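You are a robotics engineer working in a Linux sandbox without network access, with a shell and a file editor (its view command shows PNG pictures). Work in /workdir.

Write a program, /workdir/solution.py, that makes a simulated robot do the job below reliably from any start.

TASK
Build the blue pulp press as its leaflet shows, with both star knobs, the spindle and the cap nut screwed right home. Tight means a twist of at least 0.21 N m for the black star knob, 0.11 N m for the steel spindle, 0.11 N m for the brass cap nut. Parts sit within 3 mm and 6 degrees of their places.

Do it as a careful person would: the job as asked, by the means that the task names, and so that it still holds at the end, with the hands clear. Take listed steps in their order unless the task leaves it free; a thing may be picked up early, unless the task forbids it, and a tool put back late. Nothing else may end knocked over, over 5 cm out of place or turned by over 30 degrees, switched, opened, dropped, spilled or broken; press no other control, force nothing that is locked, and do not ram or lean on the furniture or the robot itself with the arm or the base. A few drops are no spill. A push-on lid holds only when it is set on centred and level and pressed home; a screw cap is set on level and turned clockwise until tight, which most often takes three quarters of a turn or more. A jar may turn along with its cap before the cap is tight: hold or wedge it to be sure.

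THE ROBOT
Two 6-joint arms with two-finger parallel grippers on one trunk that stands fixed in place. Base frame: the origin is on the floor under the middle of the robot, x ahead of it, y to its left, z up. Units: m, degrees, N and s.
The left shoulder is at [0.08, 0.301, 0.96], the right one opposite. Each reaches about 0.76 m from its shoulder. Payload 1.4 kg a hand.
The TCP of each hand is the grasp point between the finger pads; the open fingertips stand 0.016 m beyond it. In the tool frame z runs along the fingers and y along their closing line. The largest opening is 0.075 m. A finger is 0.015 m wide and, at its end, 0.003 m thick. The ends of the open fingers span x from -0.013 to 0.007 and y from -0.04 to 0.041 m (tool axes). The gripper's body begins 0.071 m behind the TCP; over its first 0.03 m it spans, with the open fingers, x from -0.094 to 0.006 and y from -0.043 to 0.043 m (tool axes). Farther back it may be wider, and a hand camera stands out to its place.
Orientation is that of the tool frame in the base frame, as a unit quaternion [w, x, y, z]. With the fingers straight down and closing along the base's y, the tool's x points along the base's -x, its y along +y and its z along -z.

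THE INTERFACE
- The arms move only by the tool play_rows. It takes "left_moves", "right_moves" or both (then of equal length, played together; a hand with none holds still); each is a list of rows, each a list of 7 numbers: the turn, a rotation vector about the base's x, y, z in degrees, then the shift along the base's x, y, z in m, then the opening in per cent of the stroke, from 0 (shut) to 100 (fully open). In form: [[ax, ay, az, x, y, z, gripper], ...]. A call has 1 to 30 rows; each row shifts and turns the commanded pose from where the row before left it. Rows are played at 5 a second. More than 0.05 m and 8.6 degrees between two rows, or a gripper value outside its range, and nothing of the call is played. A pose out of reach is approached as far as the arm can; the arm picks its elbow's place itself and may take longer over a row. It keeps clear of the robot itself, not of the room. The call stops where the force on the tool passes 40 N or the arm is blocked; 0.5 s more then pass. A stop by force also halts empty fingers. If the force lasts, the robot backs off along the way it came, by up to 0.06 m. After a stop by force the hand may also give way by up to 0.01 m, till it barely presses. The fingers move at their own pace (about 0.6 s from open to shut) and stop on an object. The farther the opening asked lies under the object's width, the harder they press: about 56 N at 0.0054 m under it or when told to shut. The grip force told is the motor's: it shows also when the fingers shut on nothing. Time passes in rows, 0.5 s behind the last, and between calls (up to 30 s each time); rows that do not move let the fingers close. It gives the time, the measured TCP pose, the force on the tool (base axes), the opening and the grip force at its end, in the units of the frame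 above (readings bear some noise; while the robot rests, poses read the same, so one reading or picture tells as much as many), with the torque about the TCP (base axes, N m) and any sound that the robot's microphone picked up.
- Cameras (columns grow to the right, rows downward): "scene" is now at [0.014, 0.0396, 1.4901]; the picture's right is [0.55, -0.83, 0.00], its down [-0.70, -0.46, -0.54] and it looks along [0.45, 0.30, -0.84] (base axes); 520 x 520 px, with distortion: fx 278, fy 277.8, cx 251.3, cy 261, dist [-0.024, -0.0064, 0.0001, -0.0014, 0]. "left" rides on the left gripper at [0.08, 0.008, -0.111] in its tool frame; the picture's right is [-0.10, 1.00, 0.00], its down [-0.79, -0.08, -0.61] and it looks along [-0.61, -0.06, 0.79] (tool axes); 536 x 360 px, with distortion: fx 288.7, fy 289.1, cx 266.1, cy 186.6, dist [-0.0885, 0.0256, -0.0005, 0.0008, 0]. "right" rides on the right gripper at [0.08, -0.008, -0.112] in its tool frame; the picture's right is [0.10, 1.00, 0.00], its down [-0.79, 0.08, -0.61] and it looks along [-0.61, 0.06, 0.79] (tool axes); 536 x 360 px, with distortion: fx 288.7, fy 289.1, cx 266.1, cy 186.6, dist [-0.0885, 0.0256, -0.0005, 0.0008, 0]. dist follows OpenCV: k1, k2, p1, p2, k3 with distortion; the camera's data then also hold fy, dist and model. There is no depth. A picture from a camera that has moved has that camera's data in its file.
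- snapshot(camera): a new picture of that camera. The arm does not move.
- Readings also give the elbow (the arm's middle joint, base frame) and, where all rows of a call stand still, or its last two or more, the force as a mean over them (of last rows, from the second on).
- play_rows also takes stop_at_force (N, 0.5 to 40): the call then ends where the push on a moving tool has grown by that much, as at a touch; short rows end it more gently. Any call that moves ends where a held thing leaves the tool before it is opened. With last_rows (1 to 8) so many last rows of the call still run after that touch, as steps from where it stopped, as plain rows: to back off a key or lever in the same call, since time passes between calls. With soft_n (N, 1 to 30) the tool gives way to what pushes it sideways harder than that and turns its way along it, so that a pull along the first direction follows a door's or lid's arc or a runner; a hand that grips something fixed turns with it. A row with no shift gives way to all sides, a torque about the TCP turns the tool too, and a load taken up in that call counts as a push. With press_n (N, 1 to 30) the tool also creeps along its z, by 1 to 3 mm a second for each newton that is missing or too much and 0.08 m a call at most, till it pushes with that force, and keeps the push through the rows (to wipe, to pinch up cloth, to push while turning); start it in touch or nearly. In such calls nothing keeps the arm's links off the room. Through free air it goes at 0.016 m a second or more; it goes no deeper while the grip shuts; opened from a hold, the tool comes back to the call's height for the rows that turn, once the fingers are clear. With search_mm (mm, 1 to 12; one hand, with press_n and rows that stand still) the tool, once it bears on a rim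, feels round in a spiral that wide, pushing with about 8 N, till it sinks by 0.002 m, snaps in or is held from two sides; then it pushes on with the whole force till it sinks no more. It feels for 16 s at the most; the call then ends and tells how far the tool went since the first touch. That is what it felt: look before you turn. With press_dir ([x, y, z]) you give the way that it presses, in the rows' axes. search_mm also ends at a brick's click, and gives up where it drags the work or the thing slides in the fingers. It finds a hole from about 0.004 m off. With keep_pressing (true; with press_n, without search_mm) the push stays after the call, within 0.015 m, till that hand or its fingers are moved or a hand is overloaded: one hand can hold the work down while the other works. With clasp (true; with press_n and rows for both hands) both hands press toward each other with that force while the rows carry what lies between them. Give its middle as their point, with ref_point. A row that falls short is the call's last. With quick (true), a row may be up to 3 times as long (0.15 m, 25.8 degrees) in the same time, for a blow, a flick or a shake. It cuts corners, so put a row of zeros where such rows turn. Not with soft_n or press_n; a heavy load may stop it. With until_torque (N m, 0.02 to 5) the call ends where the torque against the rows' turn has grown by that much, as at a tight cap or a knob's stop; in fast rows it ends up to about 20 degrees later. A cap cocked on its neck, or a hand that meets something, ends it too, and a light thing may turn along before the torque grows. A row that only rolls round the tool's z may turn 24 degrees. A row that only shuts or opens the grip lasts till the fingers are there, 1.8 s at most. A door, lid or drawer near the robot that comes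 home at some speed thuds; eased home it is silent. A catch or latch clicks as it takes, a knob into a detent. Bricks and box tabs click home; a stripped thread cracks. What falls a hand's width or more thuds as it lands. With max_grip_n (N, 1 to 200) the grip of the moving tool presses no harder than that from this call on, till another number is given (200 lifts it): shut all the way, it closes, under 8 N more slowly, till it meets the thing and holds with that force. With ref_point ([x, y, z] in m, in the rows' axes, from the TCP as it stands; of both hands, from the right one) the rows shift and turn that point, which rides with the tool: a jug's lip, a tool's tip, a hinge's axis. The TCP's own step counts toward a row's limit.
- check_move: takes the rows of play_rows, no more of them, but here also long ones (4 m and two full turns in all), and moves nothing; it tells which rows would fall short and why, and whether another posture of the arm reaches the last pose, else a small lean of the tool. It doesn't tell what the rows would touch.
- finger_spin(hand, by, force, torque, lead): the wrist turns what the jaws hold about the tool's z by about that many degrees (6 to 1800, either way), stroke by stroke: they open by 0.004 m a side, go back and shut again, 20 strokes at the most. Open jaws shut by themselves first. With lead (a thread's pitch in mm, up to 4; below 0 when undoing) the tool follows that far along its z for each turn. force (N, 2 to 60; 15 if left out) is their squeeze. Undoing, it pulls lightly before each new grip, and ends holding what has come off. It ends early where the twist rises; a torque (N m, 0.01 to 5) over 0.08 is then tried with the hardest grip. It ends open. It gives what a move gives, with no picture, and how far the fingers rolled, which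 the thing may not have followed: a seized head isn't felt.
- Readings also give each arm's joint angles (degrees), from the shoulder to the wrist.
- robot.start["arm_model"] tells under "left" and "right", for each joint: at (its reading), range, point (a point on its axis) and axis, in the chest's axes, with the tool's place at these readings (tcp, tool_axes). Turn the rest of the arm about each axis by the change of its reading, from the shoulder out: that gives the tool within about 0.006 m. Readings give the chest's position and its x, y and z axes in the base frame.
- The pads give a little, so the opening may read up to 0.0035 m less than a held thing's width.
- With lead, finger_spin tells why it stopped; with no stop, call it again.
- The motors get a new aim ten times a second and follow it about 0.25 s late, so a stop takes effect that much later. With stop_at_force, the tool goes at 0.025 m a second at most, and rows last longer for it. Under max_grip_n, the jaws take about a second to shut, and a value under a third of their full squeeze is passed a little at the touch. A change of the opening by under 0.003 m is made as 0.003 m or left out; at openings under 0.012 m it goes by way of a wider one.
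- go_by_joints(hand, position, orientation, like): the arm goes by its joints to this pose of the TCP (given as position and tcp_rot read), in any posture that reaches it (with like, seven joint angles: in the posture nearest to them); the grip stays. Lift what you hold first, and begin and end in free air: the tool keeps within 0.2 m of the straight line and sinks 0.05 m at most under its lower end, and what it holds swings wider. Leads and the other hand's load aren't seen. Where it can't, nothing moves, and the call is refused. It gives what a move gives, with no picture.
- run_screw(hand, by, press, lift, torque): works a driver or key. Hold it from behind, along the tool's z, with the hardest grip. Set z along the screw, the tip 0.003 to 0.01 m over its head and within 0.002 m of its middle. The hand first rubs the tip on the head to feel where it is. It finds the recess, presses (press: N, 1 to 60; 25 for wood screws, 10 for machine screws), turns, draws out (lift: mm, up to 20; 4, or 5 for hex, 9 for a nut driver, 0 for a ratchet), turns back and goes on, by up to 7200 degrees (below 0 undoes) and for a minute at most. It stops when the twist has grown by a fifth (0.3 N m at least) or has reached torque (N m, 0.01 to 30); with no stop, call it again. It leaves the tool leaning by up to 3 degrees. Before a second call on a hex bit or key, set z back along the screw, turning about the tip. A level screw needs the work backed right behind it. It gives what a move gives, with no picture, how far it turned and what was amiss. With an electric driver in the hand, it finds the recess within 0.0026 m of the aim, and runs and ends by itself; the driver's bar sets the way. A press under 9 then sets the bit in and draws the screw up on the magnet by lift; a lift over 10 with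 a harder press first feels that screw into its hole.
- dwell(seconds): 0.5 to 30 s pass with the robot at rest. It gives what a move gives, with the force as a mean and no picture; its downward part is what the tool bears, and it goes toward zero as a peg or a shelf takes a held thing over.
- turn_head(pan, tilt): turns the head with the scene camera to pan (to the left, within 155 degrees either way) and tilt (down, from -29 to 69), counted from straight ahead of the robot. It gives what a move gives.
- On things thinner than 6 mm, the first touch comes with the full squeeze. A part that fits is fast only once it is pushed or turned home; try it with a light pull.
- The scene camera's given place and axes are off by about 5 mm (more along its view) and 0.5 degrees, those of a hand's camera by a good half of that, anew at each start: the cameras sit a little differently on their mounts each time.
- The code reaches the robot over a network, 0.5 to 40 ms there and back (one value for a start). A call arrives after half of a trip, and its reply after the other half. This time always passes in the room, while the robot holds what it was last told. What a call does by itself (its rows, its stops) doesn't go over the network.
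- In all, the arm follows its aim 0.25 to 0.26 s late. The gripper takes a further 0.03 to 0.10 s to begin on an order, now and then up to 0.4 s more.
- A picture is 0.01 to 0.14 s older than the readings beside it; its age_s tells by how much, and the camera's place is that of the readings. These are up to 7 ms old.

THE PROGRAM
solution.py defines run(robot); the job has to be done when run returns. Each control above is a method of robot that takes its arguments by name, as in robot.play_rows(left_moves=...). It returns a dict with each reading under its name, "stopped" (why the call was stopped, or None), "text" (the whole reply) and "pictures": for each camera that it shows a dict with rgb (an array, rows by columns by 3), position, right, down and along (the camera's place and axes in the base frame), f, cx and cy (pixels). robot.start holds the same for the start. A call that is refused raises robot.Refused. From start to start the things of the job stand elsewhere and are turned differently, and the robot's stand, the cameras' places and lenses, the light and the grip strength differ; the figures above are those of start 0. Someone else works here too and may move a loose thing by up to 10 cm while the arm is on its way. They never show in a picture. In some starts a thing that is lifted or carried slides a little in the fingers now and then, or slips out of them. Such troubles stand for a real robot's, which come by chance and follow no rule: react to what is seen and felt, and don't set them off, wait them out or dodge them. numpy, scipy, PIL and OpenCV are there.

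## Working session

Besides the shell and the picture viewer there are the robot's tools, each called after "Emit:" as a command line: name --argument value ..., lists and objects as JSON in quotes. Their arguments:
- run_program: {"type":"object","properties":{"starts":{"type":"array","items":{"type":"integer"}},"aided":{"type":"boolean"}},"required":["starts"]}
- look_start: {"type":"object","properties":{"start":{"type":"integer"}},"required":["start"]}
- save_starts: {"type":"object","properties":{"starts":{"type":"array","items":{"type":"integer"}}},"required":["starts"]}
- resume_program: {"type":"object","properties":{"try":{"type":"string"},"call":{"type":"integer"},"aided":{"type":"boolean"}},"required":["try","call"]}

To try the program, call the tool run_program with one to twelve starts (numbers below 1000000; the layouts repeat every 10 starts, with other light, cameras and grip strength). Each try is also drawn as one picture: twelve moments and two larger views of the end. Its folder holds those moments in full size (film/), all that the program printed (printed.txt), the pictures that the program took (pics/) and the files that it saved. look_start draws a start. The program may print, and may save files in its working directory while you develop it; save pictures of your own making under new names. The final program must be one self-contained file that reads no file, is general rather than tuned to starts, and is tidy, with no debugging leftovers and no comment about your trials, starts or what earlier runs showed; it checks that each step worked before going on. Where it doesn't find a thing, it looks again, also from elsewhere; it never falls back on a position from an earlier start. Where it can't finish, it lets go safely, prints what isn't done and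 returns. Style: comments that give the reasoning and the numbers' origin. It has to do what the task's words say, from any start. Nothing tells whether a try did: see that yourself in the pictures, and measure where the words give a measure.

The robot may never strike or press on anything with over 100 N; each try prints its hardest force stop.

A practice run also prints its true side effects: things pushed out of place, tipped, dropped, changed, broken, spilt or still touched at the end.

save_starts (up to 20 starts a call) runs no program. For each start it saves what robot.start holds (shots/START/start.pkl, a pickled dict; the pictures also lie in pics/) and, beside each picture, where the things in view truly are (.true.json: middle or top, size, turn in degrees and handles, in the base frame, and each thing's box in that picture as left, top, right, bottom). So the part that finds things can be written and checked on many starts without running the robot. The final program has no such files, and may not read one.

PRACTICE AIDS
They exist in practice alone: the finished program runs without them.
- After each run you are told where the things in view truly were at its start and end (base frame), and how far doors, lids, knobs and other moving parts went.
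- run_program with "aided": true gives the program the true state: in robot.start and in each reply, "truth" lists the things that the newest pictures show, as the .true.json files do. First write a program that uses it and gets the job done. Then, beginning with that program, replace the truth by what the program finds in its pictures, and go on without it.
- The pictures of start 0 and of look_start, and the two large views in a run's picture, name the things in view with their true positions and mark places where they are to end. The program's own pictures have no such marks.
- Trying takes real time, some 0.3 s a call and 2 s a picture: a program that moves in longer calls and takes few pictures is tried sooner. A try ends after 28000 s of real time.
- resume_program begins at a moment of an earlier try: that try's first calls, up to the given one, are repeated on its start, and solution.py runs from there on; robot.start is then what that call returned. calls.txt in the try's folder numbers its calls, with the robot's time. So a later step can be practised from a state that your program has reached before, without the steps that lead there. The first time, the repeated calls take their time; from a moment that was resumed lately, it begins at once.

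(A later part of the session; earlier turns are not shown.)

```bash
cd /workdir && cat src/10_shapes.py src/20_parts.py src/30_kinematics.py
```

```text
"""Builds the blue pulp press in the order of its leaflet.

Lengths are in m and angles in degrees, but shapes are drawn up in mm. A pose is a
4 x 4 matrix; most functions also take whole stacks of them.
"""
import copy
import functools
import itertools
from typing import NamedTuple

import cv2
import numpy as np
from scipy.optimize import least_squares
from scipy.sparse.csgraph import dijkstra
from scipy.spatial import ConvexHull, cKDTree
from scipy.spatial.distance import cdist
from scipy.spatial.transform import Rotation

MM = 0.001


# ---------------------------------------------------------------------------- poses

def shift(x=0.0, y=0.0, z=0.0):
    x, y, z = np.broadcast_arrays(x, y, z)
    T = np.tile(np.eye(4), x.shape + (1, 1))
    T[..., :3, 3] = np.stack([x, y, z], -1)
    return T


def turn(axis, degrees):
    a = np.radians(degrees)
    i, j = {"x": (1, 2), "y": (2, 0), "z": (0, 1)}[axis]
    T = np.tile(np.eye(4), np.shape(a) + (1, 1))
    T[..., i, i] = T[..., j, j] = np.cos(a)
    T[..., j, i], T[..., i, j] = np.sin(a), -np.sin(a)
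    return T


def pose(R, p):
    T = shift(*np.moveaxis(np.asarray(p, float), -1, 0))
    T[..., :3, :3] = R
    return T


def inverse(T):
    R = np.swapaxes(T[..., :3, :3], -1, -2)
    return pose(R, -(R @ T[..., :3, 3:])[..., 0])


def squared(T):
    """T with its axes at right angles again; rounding errors would grow with each update."""
    U, _, V = np.linalg.svd(T[:3, :3])
    return pose(U @ V, T[:3, 3])


def carried(T, points):
    """Points of the frame T, in the frame that T is given in."""
    moved = np.asarray(points) @ np.swapaxes(T[..., :3, :3], -1, -2)
    return moved + (T[..., :3, 3] if np.ndim(points) == 1 else T[..., None, :3, 3])


def nudged(T, twist):
    """T turned about its own origin (twist[:3]) and shifted (twist[3:]), in outer axes."""
    R = Rotation.from_rotvec(twist[..., :3], degrees=True).as_matrix()
    return pose(R @ T[..., :3, :3], T[..., :3, 3] + twist[..., 3:])


def gap(A, B):
    """The twist that takes pose A to pose B."""
    R = B[..., :3, :3] @ np.swapaxes(A[..., :3, :3], -1, -2)
    return np.concatenate([Rotation.from_matrix(R).as_rotvec(degrees=True),
                           B[..., :3, 3] - A[..., :3, 3]], -1)


def norm(v):
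    return np.sqrt(np.sum(np.square(v), -1))


def unit(v):
    return v / (norm(v)[..., None] + 1e-12)


def bearing(v):
    return np.degrees(np.arctan2(v[..., 1], v[..., 0]))


def wrapped(angle, period=360):
    return (angle + period / 2) % period - period / 2


def lean(T):
    """Angle between a pose's z and the vertical."""
    return np.degrees(np.arccos(np.clip(T[..., 2, 2], -1, 1)))


def grid(*axes):
    return [a.ravel() for a in np.meshgrid(*axes, indexing="ij")]


class Frame:
    """A pose that may ride on another: a part on the press or in a hand, a hand's camera."""

    def __init__(self, local, parent=None):
        self.local, self.parent = local, parent

    @property
    def T(self):
        return self.local if self.parent is None else self.parent.T @ self.local

    @T.setter
    def T(self, T):
        self.local = squared(T if self.parent is None else inverse(self.parent.T) @ T)

    def attach(self, parent):
        T, self.parent = self.T, parent
        self.T = T

    def chain(self):
        return [self] + (self.parent.chain() if self.parent else [])


# --------------------------------------------------------------------------- solids
# One description of each thing serves for its edges in a picture, for what it hides
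# and for the room that the arms have to leave it.

EDGE_STEP = 2 * MM      # about 3 px in a hand's close view: samples are near independent


def steps(length, least=2):
    """Evenly spread fractions along an edge."""
    n = max(least, int(length / EDGE_STEP))
    return (np.arange(n)[:, None] + 0.5) / n


class Tube:
    """A cylinder or cone about z. `seen` lists the edges worth matching: the rims at its
    bottom and top, the bore's rims over and under, and the sides."""

    def __init__(self, z0, z1, r, bore=0, top=None, at=np.eye(4), seen="btous"):
        self.z0, self.z1, self.r0, self.bore = z0 * MM, z1 * MM, r * MM, bore * MM
        self.r1 = self.r0 if top is None else top * MM
        self.at, self.seen = at, seen

    def radius(self, z):
        return self.r0 + (self.r1 - self.r0) * (z - self.z0) / (self.z1 - self.z0)

    @staticmethod
    def ring(r, z):
        a = 2 * np.pi * steps(2 * np.pi * r, 12)
        c, s = np.cos(a), np.sin(a)
        return np.c_[r * c, r * s, z + 0 * a], np.c_[-s, c, 0 * a]

    def rims(self):
        for key, r, z in (("b", self.r0, self.z0), ("t", self.r1, self.z1),
                          ("o", self.bore, self.z1), ("u", self.bore, self.z0)):
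            if key in self.seen and r > 0:
                yield self.ring(r, z)

    def skin(self):
        heights = np.linspace(self.z0, self.z1, 2 + int((self.z1 - self.z0) / (15 * MM)))
        return np.concatenate([self.ring(self.radius(z), z)[0][::4] for z in heights])

    def sides(self, eye):
        r, d = self.radius(eye[2]), norm(eye[:2])
        if "s" in self.seen and abs(r) < d:
            for a in np.arctan2(eye[1], eye[0]) + np.array([-1, 1]) * np.arccos(r / d):
                u = np.array([np.cos(a), np.sin(a)])
                yield segment(np.r_[self.r0 * u, self.z0], np.r_[self.r1 * u, self.z1])

    def blocks(self, P, D, slack):
        """Whether the segments from P to P + D run through it, deeper than `slack`."""
        dz = np.where(np.abs(D[:, 2]) < 1e-9, 1e-9, D[:, 2])
        ends = (np.array([[self.z0 + slack], [self.z1 - slack]]) - P[:, 2]) / dz
        t0, t1 = np.maximum(ends.min(0), 0), np.minimum(ends.max(0), 1)
        p, d = P[:, :2], D[:, :2]
        nearest = np.clip(-(p * d).sum(1) / ((d * d).sum(1) + 1e-15), t0, t1)
        t = np.stack([t0, nearest, t1])
        r = norm(p + d * t[..., None])
        inside = (r < self.radius(P[:, 2] + t * dz) - slack).any(0)
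        return (t1 > t0) & inside & (r.max(0) > (self.bore + slack if self.bore else -1))

    def distance(self, P):
        r, z = norm(P[:, :2]), P[:, 2]
        aside = r - self.radius(np.clip(z, self.z0, self.z1))
        return outside(np.maximum(aside, self.bore - r) if self.bore else aside,
                       np.maximum(z - self.z1, self.z0 - z))


class Hull:
    """The convex body round some points, with no edges to match."""

    def __init__(self, corners, at=np.eye(4)):
        self.corners, self.at = np.array(corners) * MM, at
        self.planes = np.unique(ConvexHull(self.corners).equations.round(9), axis=0)

    def rims(self):
        return ()

    def sides(self, eye):
        return ()

    def skin(self):
        return self.corners

    def blocks(self, P, D, slack):
        rate = D @ self.planes[:, :3].T
        rate[np.abs(rate) < 1e-9] = 1e-9
        t = -(P @ self.planes[:, :3].T + self.planes[:, 3] + slack) / rate
        return np.where(rate < 0, t, 0).max(1) < np.where(rate > 0, t, 1).min(1).clip(None, 1)

    def distance(self, P):
        return (P @ self.planes[:, :3].T + self.planes[:, 3]).max(1)


class Prism(Hull):
    """A convex outline drawn up along z."""

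    def __init__(self, z0, z1, outline, at=np.eye(4), seen="bts"):
        super().__init__([(x, y, z) for z in (z0, z1) for x, y in outline], at)
        self.loops, self.seen = self.corners.reshape(2, -1, 3), seen

    def rims(self):
        for key, loop in zip("bt", self.loops):
            if key in self.seen:
                sides = np.roll(loop, -1, 0) - loop
                run = np.r_[0, np.cumsum(norm(sides))]
                along = steps(run[-1])[:, 0] * run[-1]
                i = np.searchsorted(run, along) - 1
                yield loop[i] + unit(sides[i]) * (along - run[i])[:, None], unit(sides[i])

    def sides(self, eye):
        if "s" in self.seen:
            low, high = self.loops
            a = wrapped(bearing(low - eye) - bearing(low.mean(0) - eye))
            for i in (a.argmin(), a.argmax()):
                yield segment(low[i], high[i])

    def skin(self):
        return np.concatenate([self.corners] + [P[::5] for P, _ in self.rims()])


class Outline(Hull):
    """A line of edges that hides nothing."""

    def __init__(self, corners, at=np.eye(4)):
        self.corners, self.at = np.array(corners) * MM, at

    def rims(self):
        return [segment(a, b) for a, b in zip(self.corners, self.corners[1:])]

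    def blocks(self, P, D, slack):
        return np.zeros(len(P), bool)

    def distance(self, P):
        return np.ones(len(P))


def segment(a, b):
    t = steps(norm(b - a))
    return a + t * (b - a), np.tile(unit(b - a), (len(t), 1))


def outside(a, b):
    """Distance from a body, given the distances across it and along it."""
    return np.where((a > 0) & (b > 0), np.hypot(a, b), np.maximum(a, b))


def rounded(centres, r):
    """Outline round circles of radius r whose centres are listed anticlockwise."""
    c = np.array(centres, float)
    facing = bearing(np.roll(c, -1, 0) - c) - 90
    points = []
    for centre, start, end in zip(c, np.roll(facing, 1), facing):
        a = np.radians(start + np.linspace(0, (end - start) % 360, 5))
        points += list(centre + r * np.c_[np.cos(a), np.sin(a)])
    return points


def box(x0, x1, y0, y1, r=0):
    corners = [(x1 - r, y0 + r), (x1 - r, y1 - r), (x0 + r, y1 - r), (x0 + r, y0 + r)]
    return rounded(corners, r) if r else corners


def at(x=0, y=0, z=0):
    return shift(x * MM, y * MM, z * MM)


class Shape:
    """Solids that make up one rigid thing."""

    def __init__(self, *solids):
        self.solids = [(s, inverse(s.at)) for s in solids]
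        self.skin = np.concatenate([carried(s.at, s.skin()) for s in solids])
        self.centre = (self.skin.min(0) + self.skin.max(0)) / 2
        self.radius = norm(self.skin - self.centre).max()
        self.rims = [(np.zeros((0, 3)),) * 2]
        for s in solids:
            middle = s.skin().mean(0)[2]
            for P, tangent in s.rims():
                # Where a rim only runs through a neighbouring solid there is no edge.
                probe = carried(s.at, P + [0, 0, MM] * np.sign(middle - P[:, 2:]))
                open_ = np.ones(len(P), bool)
                for other, back in self.solids:
                    if other is not s:
                        open_ &= other.distance(carried(back, probe)) > -0.1 * MM
                self.rims.append((carried(s.at, P[open_]), tangent[open_] @ s.at[:3, :3].T))

    def edges(self, eye):
        """Points on its edges as seen from `eye`, and the edges' directions there."""
        found = self.rims + [(carried(s.at, P), tangent @ s.at[:3, :3].T)
                             for s, back in self.solids for P, tangent in s.sides(carried(back, eye))]
        return [np.concatenate(a) for a in zip(*found)]

    def hides(self, P, eye):
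        hidden = np.zeros(len(P), bool)
        near = np.flatnonzero(passing(P, eye, self.centre[None])[:, 0] < self.radius + MM)
        for s, back in self.solids if len(near) else ():
            Q = carried(back, P[near])
            hidden[near] |= s.blocks(Q, carried(back, eye) - Q, 0.3 * MM)
        return hidden

    def distance(self, P):
        return np.min([s.distance(carried(back, P)) for s, back in self.solids], 0)


def passing(P, eye, centres):
    """How near the lines of sight from `eye` to the points P pass the centres."""
    D, C = P - eye, centres - eye
    along, length = D @ C.T, (D * D).sum(1)[:, None] + 1e-12
    t = np.clip(along / length, 0, 1)
    return np.sqrt(np.maximum((C * C).sum(1) - 2 * t * along + t * t * length, 0))


class Thing(Frame):
    def __init__(self, name, shape, T, parent=None):
        super().__init__(T, parent)
        self.name, self.shape = name, shape

    def hides(self, P, eye):
        back = inverse(self.T)
        return self.shape.hides(carried(back, P), carried(back, eye))


# ------------------------------------------------------------------------ the press
# Sizes in mm, measured in close pictures of the parts. Each part's origin is the middle
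# of its underside as it sits in the press. The base's x runs through both rods and its
# tongue points along -y.

RODS = (-75, 75)
ROD_TOP = 176
CUP_RING = -82.4

SHAPES = {
    "base": Shape(
        Prism(0, 11.5, box(-97.7, 97.7, -53.7, 53.7, 18), seen="bt"),
        Prism(0, 11.5, box(-30.8, 30.8, -112.7, 0, 18), seen="bt"),
        Tube(11.5, 16.8, 24.5, 22.4, at=at(y=CUP_RING), seen="o"),
        Tube(11.5, 46, 39.2, top=30.3, seen="bs"),
        Tube(46, 52.5, 48.4, seen=""),
        Tube(46, 61, 51.7, 48.2, seen="btos"),
        *[Tube(11.5, 62, 15.4, top=11.9, at=at(x)) for x in RODS],
        *[Tube(62, ROD_TOP, 4, at=at(x), seen="ts") for x in RODS]),
    "cup": Shape(Tube(1.4, 32.4, 20, 19.9, top=23, seen="btos"), Tube(0, 2, 19, seen="")),
    "dish": Shape(
        Tube(0, 21.6, 46, 43, seen="btos"), Tube(0, 4, 43, seen="t"), Tube(4, 13, 3, seen="s"),
        Tube(45, 74.4, 5, at=at(z=7.3) @ turn("x", 90), seen="ts"),
        *[Prism(4, 12, box(35, 43, -4, 4), at=turn("z", a), seen="")
          for a in (45, 135, 225, 315)]),
    "disc": Shape(Tube(0, 14, 29, 4.1)),
    "basket": Shape(Tube(0, 60, 34, 31)),
    "ram": Shape(Tube(0, 8, 30), Tube(8, 60, 10.6)),
    "pillar": Shape(Tube(0, 80, 10, 5.3)),
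    "yoke": Shape(
        Prism(0, 18, box(-66, -10, -10, 10), seen="bt"),
        Prism(0, 18, box(10, 66, -10, 10), seen="bt"),
        Tube(0, 18, 17.9, 8, seen="bts"), Tube(18, 22, 13, 9, seen="btos"),
        *[Tube(0, 18, 14.9, 4.5, at=at(x)) for x in RODS]),
    "knob": Shape(
        Prism(7, 21, rounded([(10.8 * np.sin(a), -10.8 * np.cos(a))
                              for a in np.radians(range(0, 360, 72))], 5.7)),
        Tube(0, 7, 9, seen="bs"), Tube(20.5, 21, 4, seen="t")),
    "spindle": Shape(
        Tube(0, 2, 4.8, top=6.4, seen="b"), Tube(2, 37, 6.5, seen="s"), Tube(37, 53, 14.2),
        Tube(53, 76, 4.9, seen="ts"), Tube(76, 86, 2.9, seen="ts")),
    "wheel": Shape(Tube(0.5, 7.5, 40, 31), Tube(0, 23.7, 13.1, 5.4, seen="tos")),
    "nut": Shape(Tube(0, 12, 12.5), Tube(12, 15.8, 11.1, top=9, seen="s"),
                 Tube(15.8, 19.6, 9, top=3, seen="s")),
    "holder": Shape(
        Prism(0, 7.5, box(-26, 26, -75, 75, 6), seen="bt"),
        Tube(7.5, 47, 14, 8, at=at(y=52), seen="btos"),
        *[Tube(7.5, 30, 3.5, at=at(y=y), seen="") for y in (-4, -54)]),
    "leaflet": Shape(
        Prism(-8, 0, box(-213, 213, -5, 320), at=at(z=6) @ turn("x", 56), seen=""),
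        Outline([(-213, 100, 0), (-213, 0, 0), (213, 0, 0), (213, 100, 0)],
                at=at(z=6) @ turn("x", 52))),
}


class Part(NamedTuple):
    """How a part is held and where it goes; lengths in mm."""
    pinch: float        # height at which the fingers take it
    width: float        # its width there
    squeeze: float      # N
    weight: float       # N, from its size and material
    host: str           # the part that guides it to its place
    seats: list         # that place, in the host's frame
    entry: float        # height over the seat at which the host begins to guide it
    play: float         # how far off centre it still goes in
    turns: int = 0      # how many turned positions look and fit alike; 0 for a round part
    thread: float = 0   # height over the seat at which it stops sliding and must be turned
    pitch: float = 0
    tight: float = 0    # N m, as the task asks


# In the order of the leaflet.
PARTS = {
    "cup": Part(24, 45, 12, 0.2, "base", [at(y=CUP_RING, z=11.5)], 5.3, 2),
    "dish": Part(16, 6, 40, 0.8, "base", [at(z=52.5)], 8.5, 2, turns=1),
    "disc": Part(12.5, 58, 25, 0.3, "dish", [at(z=4)], 9, 1),
    "basket": Part(48, 68, 25, 0.8, "dish", [at(z=4)], 14, 1),
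    "ram": Part(54, 21, 30, 0.3, "basket", [at(z=14)], 46, 1),
    "pillar": Part(60, 20, 30, 0.5, "base", [at(x, z=62) for x in RODS], ROD_TOP - 62, 1.3),
    "yoke": Part(15, 36, 40, 0.8, "base", [at(z=142)], ROD_TOP - 142, 0.8, turns=2),
    "knob": Part(15.5, 32, 20, 0.2, "base", [at(x, z=160) for x in RODS], ROD_TOP - 160, 1,
                 thread=7.5, pitch=1.25, tight=0.21),
    "spindle": Part(47, 29, 30, 0.8, "yoke", [at(z=-15)], 37, 1, thread=28, pitch=4, tight=0.11),
    "wheel": Part(21, 26, 30, 0.4, "spindle", [at(z=53)], 33, 1),
    "nut": Part(14, 25, 20, 0.3, "spindle", [at(z=77)], 9, 1, thread=6, pitch=1, tight=0.11),
}


# ----------------------------------------------------------------------- the arms' build
# From robot.start["arm_model"]. Of the seven joints that are read, the third never moves;
# the other six are: swing, shoulder, elbow, and the wrist's pitch, yaw and roll.
# `side` is 1 for the left arm and -1 for the right, its mirror image.

SIDES = {"left": 1, "right": -1}
LOWEST = np.array([-148, -88, 2, -88, 2, -118.0])
HIGHEST = np.array([173, 118, 175, 88, 178, 118.0])
UPPER_ARM, FOREARM, WRIST = 0.264, np.hypot(0.245, 0.06), 0.074
CROOK = np.degrees(np.arctan2(0.06, 0.245))     # the elbow's reading with the arm straight
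TOOL = shift(0.044, 0, 0.1663)                  # the TCP, from where yaw and roll axes meet
STIFFNESS = np.radians([80, 80, 80, 10, 10, 10])    # N m a degree, from force against lag
DOWN = turn("y", 180)                           # fingers down, camera towards -x
WIDEST = 0.075


def shoulder(side):
    return np.array([0.06, 0.3 * side, 0.96])


def links(side, q):
    """The frames that follow the six joints. Each link lies along its frame's z."""
    q = np.moveaxis(q, -1, 0)
    swing = shift(*shoulder(side)) @ turn("z", -side * q[0])
    upper = swing @ shift(0.02) @ turn("y", q[1])
    fore = upper @ shift(z=UPPER_ARM) @ turn("y", q[2] - CROOK)
    pitch = fore @ shift(z=FOREARM) @ turn("y", q[3] + CROOK)
    yaw = pitch @ shift(z=WRIST) @ turn("x", -side * (q[4] - 90))
    return swing, upper, fore, pitch, yaw, yaw @ turn("z", -side * q[5])


def tool_pose(side, q):
    return links(side, q)[5] @ TOOL


def jacobian(side, q, point=None):
    """The tool's twist (at `point`, else at the TCP) for one degree of each joint."""
    frames = links(side, q)
    point = (frames[5] @ TOOL)[:3, 3] if point is None else point
    columns = []
    for T, axis, sign in zip(frames, (2, 1, 1, 1, 0, 2), (-side, 1, 1, 1, -side, -side)):
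        w = sign * T[:3, axis]
        columns.append(np.r_[w, np.radians(np.cross(w, point - T[:3, 3]))])
    return np.array(columns).T


def joints_for(side, T):
    """Joint angles for a tool pose, elbow up. Out of reach, the arm comes out straight."""
    x, z = T[..., :3, 0], T[..., :3, 2]
    wrist = (T @ inverse(TOOL))[..., :3, 3] - shoulder(side)
    swing = turn("z", bearing(wrist))
    out, across = swing[..., :3, 0], swing[..., :3, 1]
    pitch = np.arctan2((z * out).sum(-1), z[..., 2]) % (2 * np.pi)
    a = norm(wrist[..., :2]) - 0.02 - WRIST * np.sin(pitch)
    b = wrist[..., 2] - WRIST * np.cos(pitch)
    bend = np.arccos(np.clip((a * a + b * b - UPPER_ARM ** 2 - FOREARM ** 2)
                             / (2 * UPPER_ARM * FOREARM), -1, 1))
    lift = np.arctan2(a, b) - np.arctan2(FOREARM * np.sin(bend),
                                         UPPER_ARM + FOREARM * np.cos(bend))
    yaw = np.arccos(np.clip(-side * (z * across).sum(-1), -1, 1))
    x0 = (swing @ turn("y", np.degrees(pitch)))[..., :3, 0]
    roll = -side * np.arctan2((np.cross(x0, x) * z).sum(-1), (x0 * x).sum(-1))
    lift, bend, pitch, yaw, roll = np.degrees([lift, bend, pitch, yaw, roll])
    return np.stack([-side * bearing(wrist), lift, bend + CROOK,
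                     pitch - lift - bend - CROOK, yaw, roll], -1)


def leeway(q):
    """Degrees to the nearest joint limit. An elbow within 10 degrees of straight counts as
    one, for there the robot's own solution strays, and so does a wrist near gimbal lock."""
    low = np.maximum(LOWEST, [-180, -180, CROOK + 10, -180, 15, -180])
    high = np.minimum(HIGHEST, [180, 180, 180, 180, 165, 180])
    return np.minimum(q - low, high - q).min(-1)


# The hand in its tool frame, in mm, measured in pictures. A finger is a wedge; its sections
# are (z, back edge's x, thickness), and its front face lies at x = 7.
FINGER = [(16, -6, 3), (-12, -30, 7.5), (-54, -67, 25), (-70, -80, 25)]
# The left hand's finger outlines as its camera sees them, y counted from each pad's face.
FINGER_OUTLINES = {
    -1: [(-38, -1.1, -22.4), (-5.6, 0.6, 13.9), (5.7, 0, 16.3), (7.1, -2.2, 15.7),
         (7.1, -7.1, -11.6), (6.9, -24.8, -53.4), (7, -24.7, -61)],
    1: [(-29.8, 1, -13.6), (-5.9, 0.2, 14.9), (5.5, 0.6, 17.1), (6.8, 2.9, 16.5),
        (7.2, 7.6, -11.7), (6.5, 24, -49.2), (4.7, 25.3, -66)]}


def hand_shape(opening):
    """Fingers and rail, for what they hide."""
    solids = [Prism(-90, -66, box(-94, 8, -50, 50), seen="")]
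    for sign in (-1, 1):
        for pair in zip(FINGER, FINGER[1:]):
            solids.append(Hull([(x, sign * y, z) for z, back, thick in pair
                                for x in (back - 1, 8) for y in (0, thick + 1)],
                               shift(y=sign * opening / 2)))
    return Shape(*solids)


def finger_outlines(side, opening):
    return Shape(*[Outline(np.array(line) * [1, side, 1], shift(y=sign * side * opening / 2))
                   for sign, line in FINGER_OUTLINES.items()])


def finger_balls(opening):
    balls = []
    for z in (14, 7, -1, -11, -23, -37, -51, -63):
        back, thick = (np.interp(-z, [-f[0] for f in FINGER], [f[i] for f in FINGER])
                       for i in (1, 2))
        r = max(thick / 2, 2)
        for x in np.linspace(back + r, 7 - r, 3 if z > 5 else 4):
            balls += [(x, sign * (opening / MM / 2 + r), z, r) for sign in (-1, 1)]
    return np.array(balls) * MM


def body_balls(side):
    """Balls (x, y, z, radius) that cover the arm short of its fingers, link by link."""
    hand = [(x, y, -80, 13) for x in (-4, -24, -44, -64, -84) for y in (-34, -12, 12, 34)]
    hand += [(-44, 0, -105, 30), (-44, 0, -135, 30), (-82, 0, -97, 16),
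             (87, 8 * side, -120, 19), (62, 6 * side, -123, 8), (45, 4 * side, -124, 8),
             (28, 3 * side, -125, 8), (10, 0, -125, 10)]
    upper = [(0, 0, z, 48) for z in (150, 205, 264)]
    fore = [(-58 * (1 - z / 252), 0, z, 40) for z in range(0, 250, 50)] + [(0, 0, 252, 43)]
    pitch = [(0, 0, 74, 35), (-55, 0, 74, 37), (-45, 0, 30, 30)]
    return [np.array(b) * MM for b in (upper, fore, pitch, hand)]


def arm_balls(side, q, extra=np.zeros((0, 4))):
    """The arm as balls in the base frame, with `extra` ones that ride on the tool."""
    frames = links(side, q)
    upper, fore, pitch, hand = body_balls(side)
    groups = [(frames[1], upper), (frames[2], fore), (frames[3], pitch),
              (frames[5] @ TOOL, np.r_[hand, extra])]
    return (np.concatenate([carried(T, b[:, :3]) for T, b in groups], -2),
            np.concatenate([b[:, 3] for _, b in groups]))


# The robot's own trunk: the beam that carries both shoulders and the post of its head.
TRUNK = Thing("trunk", Shape(Prism(700, 905, box(-70, 155, -430, 430), seen=""),
                             Tube(900, 1450, 45, at=at(-30), seen="")), np.eye(4))
```

```bash
cd /workdir && cat src/40_vision.py src/45_search.py
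```

```text
# --------------------------------------------------------------------------- pictures

class View:
    """A picture, the frame of its camera, and the hands and arms that stood in its way."""

    def __init__(self, picture, camera, hands, balls):
        self.rgb, self.camera, self.hands, self.balls = picture["rgb"], camera, hands, balls
        self.focal = np.array([picture["f"], picture["fy"]])
        self.middle = np.array([picture["cx"], picture["cy"]])
        self.lens = picture["dist"]
        self.size = np.array(self.rgb.shape[1::-1])
        self.slope = slopes(self.rgb)

    @property
    def eye(self):
        return self.camera.T[:3, 3]

    def project(self, P):
        """Pixels of points; those behind the camera or far aside land outside the picture."""
        C = carried(inverse(self.camera.T), P)
        xy = C[..., :2] / np.maximum(C[..., 2:], 1e-6)
        x, y, rr = xy[..., 0], xy[..., 1], np.square(xy).sum(-1)
        k1, k2, p1, p2, k3 = self.lens
        bent = (xy * (1 + rr * (k1 + rr * (k2 + rr * k3)))[..., None]
                + np.stack([2 * p1 * x * y + p2 * (rr + 2 * x * x),
                            2 * p2 * x * y + p1 * (rr + 2 * y * y)], -1))
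        return np.where((rr < 2.2)[..., None], bent * self.focal + self.middle, -99.0)

    def inside(self, uv):
        return ((uv > 3) & (uv < self.size - 4)).all(-1)

    def shows(self, P, things):
        """Which of the points are in the picture with nothing in front of them."""
        shown = self.inside(self.project(P))
        shown[shown] = in_sight(P[shown], self.eye, self.hands + list(things), self.balls)
        return shown

    def edges(self, thing, things):
        """A thing's visible edge points, their pixels, the normals there, and how much each
        counts: samples that lie within 3 px of each other tell nothing new."""
        T = thing.T
        P, tangent = thing.shape.edges(carried(inverse(T), self.eye))
        P, tangent = carried(T, P), tangent @ T[:3, :3].T
        shown = self.shows(P, things)
        P, tangent = P[shown], tangent[shown]
        uv = self.project(P)
        along = (self.project(P + 0.1 * EDGE_STEP * tangent) - uv) * 10
        return P, uv, unit(along)[:, ::-1] * [-1, 1], np.minimum(norm(along) / 3, 1)

    def contrast(self, uv, normal):
        """The colour's slope across and along the expected edges."""
        gx, gy = (sampled(g, uv) for g in self.slope)
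        nx, ny = normal[..., :1], normal[..., 1:]
        return norm(gx * nx + gy * ny), norm(gx * ny - gy * nx)

    def match(self, uv, normal, reach):
        """Offset to the best edge within `reach` px along each normal, and its clearness."""
        offsets = np.arange(-reach, reach + 0.01, 0.5)
        a, b = self.contrast(uv[:, None] + offsets[:, None] * normal[:, None], normal[:, None])
        peak = np.zeros(a.shape, bool)
        peak[:, 1:-1] = (a[:, 1:-1] > a[:, :-2]) & (a[:, 1:-1] >= a[:, 2:])
        merit = (peak & (a > 1.5 * b)) * np.minimum(a, CLEAR_EDGE)
        merit = merit * np.exp(-2 * (offsets / reach) ** 2)
        i, j = np.arange(len(uv)), merit.argmax(1).clip(1, len(offsets) - 2)
        before, top, after = a[i, j - 1], a[i, j], a[i, j + 1]
        summit = 0.25 * (before - after) / np.minimum(before - 2 * top + after, -1e-9)
        found = merit[i, j] > 0
        return (np.where(found, offsets[j] + summit, 0),
                found * np.clip((top - FAINT_EDGE) / (CLEAR_EDGE - FAINT_EDGE), 0, 1))


# Slopes as a share of the local brightness for each px: the cameras' grain stays under the
# first figure, and the outline of a white part on the white table reaches about half the second.
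FAINT_EDGE, CLEAR_EDGE = 0.02, 0.09


def slopes(rgb):
    smooth = cv2.GaussianBlur(rgb.astype(np.float32), (0, 0), 0.7)
    level = cv2.GaussianBlur(smooth.mean(2), (0, 0), 3)[..., None] + 30
    return [cv2.Scharr(smooth, -1, *d) / (32 * level) for d in ((1, 0), (0, 1))]


def sampled(image, uv):
    """An image's values at a table of pixels."""
    return cv2.remap(image, uv.astype(np.float32), None, cv2.INTER_LINEAR)


def in_sight(P, eye, things, balls):
    clear = (passing(P, eye, balls[:, :3]) > balls[:, 3]).all(1)
    for thing in things:
        clear[clear] = ~thing.hides(P[clear], eye)
    return clear


def spread(turns=(0, 0, 0), shifts=(0, 0, 0)):
    """How far a frame may be off: one column of twist for each unit of its prior."""
    return np.diag(np.r_[np.broadcast_to(turns, 3), np.broadcast_to(shifts, 3) * MM])


def fit(views, subjects, things, freedom, reaches=(8, 8, 5, 5, 3, 3, 2, 2)):
    """Moves the frames in `freedom` till the subjects' edges lie on those of the pictures.

    `things` may hide them. Returns the share of each subject's edges that was found, the
    length of edge in view (in samples), and each frame's remaining covariance.
    """
    ends = np.cumsum([A.shape[1] for A in freedom.values()])
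    blocks = {frame: slice(end - A.shape[1], end)
              for (frame, A), end in zip(freedom.items(), ends)}
    state = np.zeros(ends[-1])
    for reach in reaches:
        rows, offsets, weights = [np.zeros((0, len(state)))], [[]], [[]]
        found, in_view = dict.fromkeys(subjects, 0), dict.fromkeys(subjects, 1e-9)
        for view, thing in itertools.product(views, subjects):
            P, uv, normal, share = view.edges(thing, things)
            if len(P) == 0:
                continue
            offset, clear = view.match(uv, normal, reach)
            found[thing] += share @ ((np.abs(offset) < 1) * np.minimum(4 * clear, 1))
            in_view[thing] += share.sum()
            pull = np.stack([((view.project(P + 1e-5 * e) - uv) * normal).sum(1) / 1e-5
                             for e in np.eye(3)], 1)
            J = np.zeros((len(P), len(state)))
            for sign, chain in ((1, thing.chain()), (-1, view.camera.chain())):
                for frame in (f for f in chain if f in freedom):
                    lever = np.radians(np.cross(P - frame.T[:3, 3], pull))
                    J[:, blocks[frame]] += sign * np.c_[lever, pull] @ freedom[frame]
            rows.append(J), offsets.append(offset), weights.append(share * clear)
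        J, offset, weight = map(np.concatenate, (rows, offsets, weights))
        step = np.zeros(len(state))
        for _ in range(4):
            w = weight / (1 + ((offset - J @ step) / (reach / 4)) ** 2)
            information = J.T @ (J * w[:, None]) + np.eye(len(state))
            step = np.linalg.solve(information, J.T @ (w * offset) - state)
        state += step
        changes = {f: inverse(f.T) @ nudged(f.T, A @ step[blocks[f]]) for f, A in freedom.items()}
        for frame, change in changes.items():
            frame.local = squared(frame.local @ change)
    doubt = np.linalg.inv(information)
    return ({t: found[t] / in_view[t] for t in subjects}, in_view,
            {f: A @ doubt[blocks[f], blocks[f]] @ A.T for f, A in freedom.items()})


def hunt(views, subjects, things, frame, twists):
    """Gives `frame` the one of many small twists that lays most edges on the pictures'."""
    motions = nudged(frame.T, twists) @ inverse(frame.T)
    merit = np.zeros(len(twists))
    for view in views:
        riding = frame in view.camera.chain()
        for thing in subjects:
            P, _, normal, share = view.edges(thing, things)
            every = max(1, len(P) // 120)
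            if len(P):
                uv = view.project(carried(inverse(motions) if riding else motions, P[::every]))
                a, b = view.contrast(uv, normal[None, ::every])
                merit += every * np.clip(a - b, 0, CLEAR_EDGE / 2) @ share[::every]
    frame.T = nudged(frame.T, twists[merit.argmax()])


def twist_grid(*directions):
    """All sums of multiples: each direction is (twist, how many times either way)."""
    counts = grid(*[np.arange(-n, n + 1) for _, n in directions])
    return sum(np.outer(c, twist) for c, (twist, _) in zip(counts, directions))


def turning(axis, degrees, about=np.zeros(3)):
    """A small turn as a twist; `about` is its centre, from the frame's origin."""
    return degrees * np.r_[axis, np.radians(np.cross(about, axis))]


def sliding(axis, mm):
    return np.r_[0, 0, 0, np.asarray(axis) * mm * MM]


# ------------------------------------------------------------ finding things on the table

# Ranges of brightness, warmth (log red over blue) and greenness, with the table as white.
MATERIALS = {
    "blue": ((0.15, 0.6), (-1.1, -0.4), (-0.05, 0.22)),
    "wood": ((0.4, 1.05), (0.35, 0.95), (-0.02, 0.14)),
    "brass": ((0.3, 1.3), (0.45, 2.5), (0.14, 0.8)),
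    "red": ((0.15, 0.55), (0.6, 1.7), (-0.8, -0.22)),
    "black": ((-1, 0.35), (-0.25, 0.25), (-0.12, 0.18)),
    "steel": ((0.2, 2), (-0.25, 0.25), (-0.06, 0.22)),
    "white": ((0.55, 1.5), (-0.12, 0.12), (-0.06, 0.06)),
}
MADE_OF = dict(base="blue", yoke="blue", holder="wood", ram="wood", nut="brass", wheel="red",
               knob="black", cup="white", disc="white", dish="steel", basket="steel",
               pillar="steel", spindle="steel")


def tints(view, centre):
    """A picture's brightness, warmth and greenness against the table round `centre`."""
    x, y = grid(*[np.linspace(-0.3, 0.3, 40)] * 2)
    P = centre + np.c_[x, y, 0 * x]
    smooth = cv2.GaussianBlur(view.rgb.astype(np.float32), (0, 0), 0.8)
    uv = view.project(P[view.shows(P, [])])
    seen = sampled(smooth, uv[None])[0] if len(uv) > 50 else smooth.reshape(-1, 3)
    seen = seen[np.argsort(seen.sum(1))]
    rgb = smooth / np.median(seen[int(0.55 * len(seen)):int(0.9 * len(seen))], 0)
    r, g, b = np.log(rgb + 0.02).transpose(2, 0, 1)
    return np.dstack([rgb.mean(2), r - b, g - (r + b) / 2])


def likeness(tint, material):
    """1 inside a material's ranges, fading to 0 just outside."""
    low, high = np.array(MATERIALS[material], np.float32).T
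    return np.clip(1 - (np.maximum(low - tint, tint - high) / [0.08, 0.1, 0.04]).max(-1), 0, 1)


def innards(shape):
    """Points well inside a shape: from any side they show its colour."""
    low, high = shape.skin.min(0), shape.skin.max(0)
    P = np.random.default_rng(0).uniform(low, high, (4000, 3))
    depth = -shape.distance(P)
    return P[depth > min(0.5 * depth.max(), 3 * MM)][:40]


class Chart:
    """Pictures laid on level planes over the table and averaged. An edge or a colour stays
    sharp only on the plane at its own height, so a shape can be slid over all of them."""

    CELL = 2 * MM

    def __init__(self, views, origin, size, known=()):
        self.views, self.origin = views, origin
        self.cells = (np.array(size) / (4 * self.CELL)).astype(int) * 4
        self.tints = [tints(v, origin[:3, 3]) for v in views]
        self.open = [self.unblocked(v, known) for v in views]
        self.layers = {}

    def place(self, i, j, z=0.0):
        """The pose of cell (i, j), which counts along the origin's x and y."""
        middle = (self.cells - 1) / 2
        return self.origin @ shift((i - middle[0]) * self.CELL, (j - middle[1]) * self.CELL, z)

    def unblocked(self, view, known):
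        """Where a picture shows neither the robot itself nor things that are known."""
        u, v = grid(*[np.arange(2, n, 4.0) for n in view.size])
        lens = np.c_[np.diag(view.focal), view.middle]
        xy = cv2.undistortPoints(np.c_[u, v][:, None], np.r_[lens, [[0, 0, 1]]], view.lens)[:, 0]
        rays = unit(np.c_[xy, np.ones(len(xy))]) @ view.camera.T[:3, :3].T
        far = (view.eye[2] - self.origin[2, 3]) / np.maximum(-rays[:, 2:], 0.2)
        clear = in_sight(view.eye + rays * far, view.eye, view.hands + list(known), view.balls)
        clear = cv2.erode(np.float32(clear.reshape(len(set(u)), -1).T), np.ones((3, 3)),
                          borderValue=0)
        return cv2.resize(clear, tuple(view.size))

    def laid(self, z):
        """For each picture, its pixels on the plane at height z and how much they count."""
        i, j = np.meshgrid(*[np.arange(1.5, n, 4) for n in self.cells], indexing="ij")
        P = self.place(i, j, z)[..., :3, 3]
        for view, clear in zip(self.views, self.open):
            uv = view.project(P).astype(np.float32)
            sight = view.eye - P
            detail = view.focal[0] * MM * np.sqrt(np.abs(sight[..., 2]) / norm(sight) ** 3)
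            weight = cv2.erode(np.float32(sampled(clear, uv) * np.minimum(detail, 0.8)),
                               np.ones((3, 3)))
            yield [cv2.resize(a, tuple(self.cells[::-1])) for a in (uv, weight)]

    def layer(self, z, cue):
        """The mean over the pictures of a cue on the plane at z mm."""
        if (z, cue) not in self.layers:
            total, weights = 0, 0.05
            for view, tint, (uv, weight) in zip(self.views, self.tints, self.laid(z * MM)):
                if cue == "edges":
                    # Complex numbers, their angle twice that of the edge's normal.
                    gy, gx = slopes(sampled(view.rgb, uv))
                    xx, yy, xy = (cv2.GaussianBlur((a * b).sum(2), (0, 0), 0.7)
                                  for a, b in ((gx, gx), (gy, gy), (gx, gy)))
                    value = (xx - yy + 2j * xy) / (xx + yy + (2 * FAINT_EDGE) ** 2)
                elif cue == "glints":
                    # Bare steel is full of small lights and darks; shadows are smooth.
                    busy = np.minimum(np.hypot(*map(norm, view.slope)) / CLEAR_EDGE, 1)
                    bare = cv2.erode(np.float32(likeness(tint, "steel")), np.ones((3, 3)))
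                    value = sampled(cv2.GaussianBlur(busy * bare, (0, 0), 1), uv)
                elif cue == "vivid":
                    value = np.float32(norm(sampled(tint, uv)[..., 1:] - [0, 0.05]) > 0.4)
                else:
                    value = likeness(sampled(tint, uv), cue)
                total, weights = total + value * weight, weights + weight
            self.layers[z, cue] = np.complex64(total / weights)
        return self.layers[z, cue]

    def slide(self, cue, P, factors=1):
        """For each cell, the mean of a cue at points P from it, each times its factor."""
        total, step = np.zeros(self.cells, np.complex64), 4 if cue == "edges" else 8
        for p, factor in zip(P, np.complex64(factors * np.ones(len(P)))):
            layer = self.layer(step * int(round(p[2] / MM / step)), cue)
            d = np.rint(p[:2] / self.CELL).astype(int).clip(-self.cells, self.cells)
            here, there = (tuple(map(slice, np.maximum(e, 0), self.cells + np.minimum(e, 0)))
                           for e in (-d, d))
            total[here] += layer[there] * factor
        return total.real / len(P)

    def candidates(self, name, rest, yaws, count):
        """The likeliest poses of a part that rests as in `rest`, turned by one of the yaws."""
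        shape = SHAPES[name]
        above = carried(inverse(rest), carried(rest, shape.centre) + [0, 0, 1])
        P, tangent = shape.edges(above)
        keep = ~shape.hides(P, above) & (np.abs(tangent @ rest[2, :3]) < 0.4)
        every = 1 + keep.sum() // 100
        P, tangent, inner = P[keep][::every], tangent[keep][::every], innards(shape)
        a = np.linspace(0, 2 * np.pi, 30, endpoint=False)
        round_it = shape.centre + np.c_[0 * a, 30 * np.sin(a), 58 * np.cos(a)] * MM
        merit = []
        for T in turn("z", np.array(yaws, float)) @ rest:
            if name == "spindle":
                # It mirrors the table and is too small to show an outline from afar.
                merit.append(self.slide("glints", carried(T, inner))
                             - self.slide("glints", carried(T, round_it)))
            else:
                factors = -np.exp(-2j * np.radians(bearing(tangent @ T[:3, :3].T)))
                hue = self.slide(MADE_OF[name], carried(T, inner[:12]))
                merit.append(self.slide("edges", carried(T, P), factors) * np.minimum(hue / 0.6, 1))
        best, yaw, found = np.max(merit, 0), np.array(yaws)[np.argmax(merit, 0)], []
        while len(found) < count and best.max() > 0.03:
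            i, j = np.unravel_index(best.argmax(), best.shape)
            found.append(self.place(i, j) @ turn("z", yaw[i, j]) @ rest)
            cv2.circle(best, (int(j), int(i)), int(0.6 * shape.radius / self.CELL), 0, -1)
        return found

    def colour_share(self, thing, things):
        """How much of a thing has its material's colour, where it is in sight."""
        P, shares = carried(thing.T, innards(thing.shape)), [[0]]
        for view, tint in zip(self.views, self.tints):
            uv = view.project(P[view.shows(P, things)])
            if len(uv):
                shares.append(likeness(sampled(tint, uv[None])[0], MADE_OF[thing.name]))
        return np.concatenate(shares).mean()


# The spindle mirrors the table, so its outline is faint. But its highlights run round the
# thread and along collar and shaft, and next to it the picture is quiet.
HIGHLIGHTS = Shape(
    *[solid for solid, _ in SHAPES["spindle"].solids],
    *[Tube(z, z + 1, 6.6, seen="b") for z in range(4, 36, 4)],
    *[Outline([(r, 0, z0), (r, 0, z1)], turn("z", a))
      for r, z0, z1, step in ((14.3, 38, 52, 36), (5, 55, 75, 60)) for a in range(0, 360, step)])
HALO = Shape(Tube(-4, 33, 10.5), Tube(33, 57, 18.5), Tube(57, 90, 8.5))


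def spindle_merits(view, things, poses, moves):
    """A table of the evidence for the spindle at each pose, shifted by each of the moves.
    It counts in edge samples: about 60 in a good close view, and up to 25 by chance."""
    gx, gy = view.slope
    xx, yy, xy = (cv2.GaussianBlur((a * b).sum(2), (0, 0), 1)
                  for a, b in ((gx, gx), (gy, gy), (gx, gy)))
    energy = (xx + yy) / 2
    lines = np.dstack([(xx - yy) / 2, xy]) / (energy + (1.5 * FAINT_EDGE) ** 2)[..., None]
    busy = energy / (energy + (2 * FAINT_EDGE) ** 2)
    merits = np.zeros((len(poses), len(moves)))
    for merit, T in zip(merits, poses):
        marks, halo = Thing("", HIGHLIGHTS, T), Thing("", HALO, T)
        P, _, normal, share = view.edges(marks, things + [marks])
        if len(P):
            twice = np.radians(2 * bearing(normal[::2]))
            seen = sampled(lines, view.project(P[::2] + moves[:, None]))
            merit += (seen[..., 0] * np.cos(twice) + seen[..., 1] * np.sin(twice) - 0.1) @ share[::2] * 2
        P, _, _, share = view.edges(halo, things)
        outline = np.flatnonzero(~halo.hides(P + (P - view.eye) / 2, view.eye))[::3]
        if len(outline):
            merit -= (sampled(busy, view.project(P[outline] + moves[:, None])) - 0.2) @ share[outline] * 3
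    return merits
```

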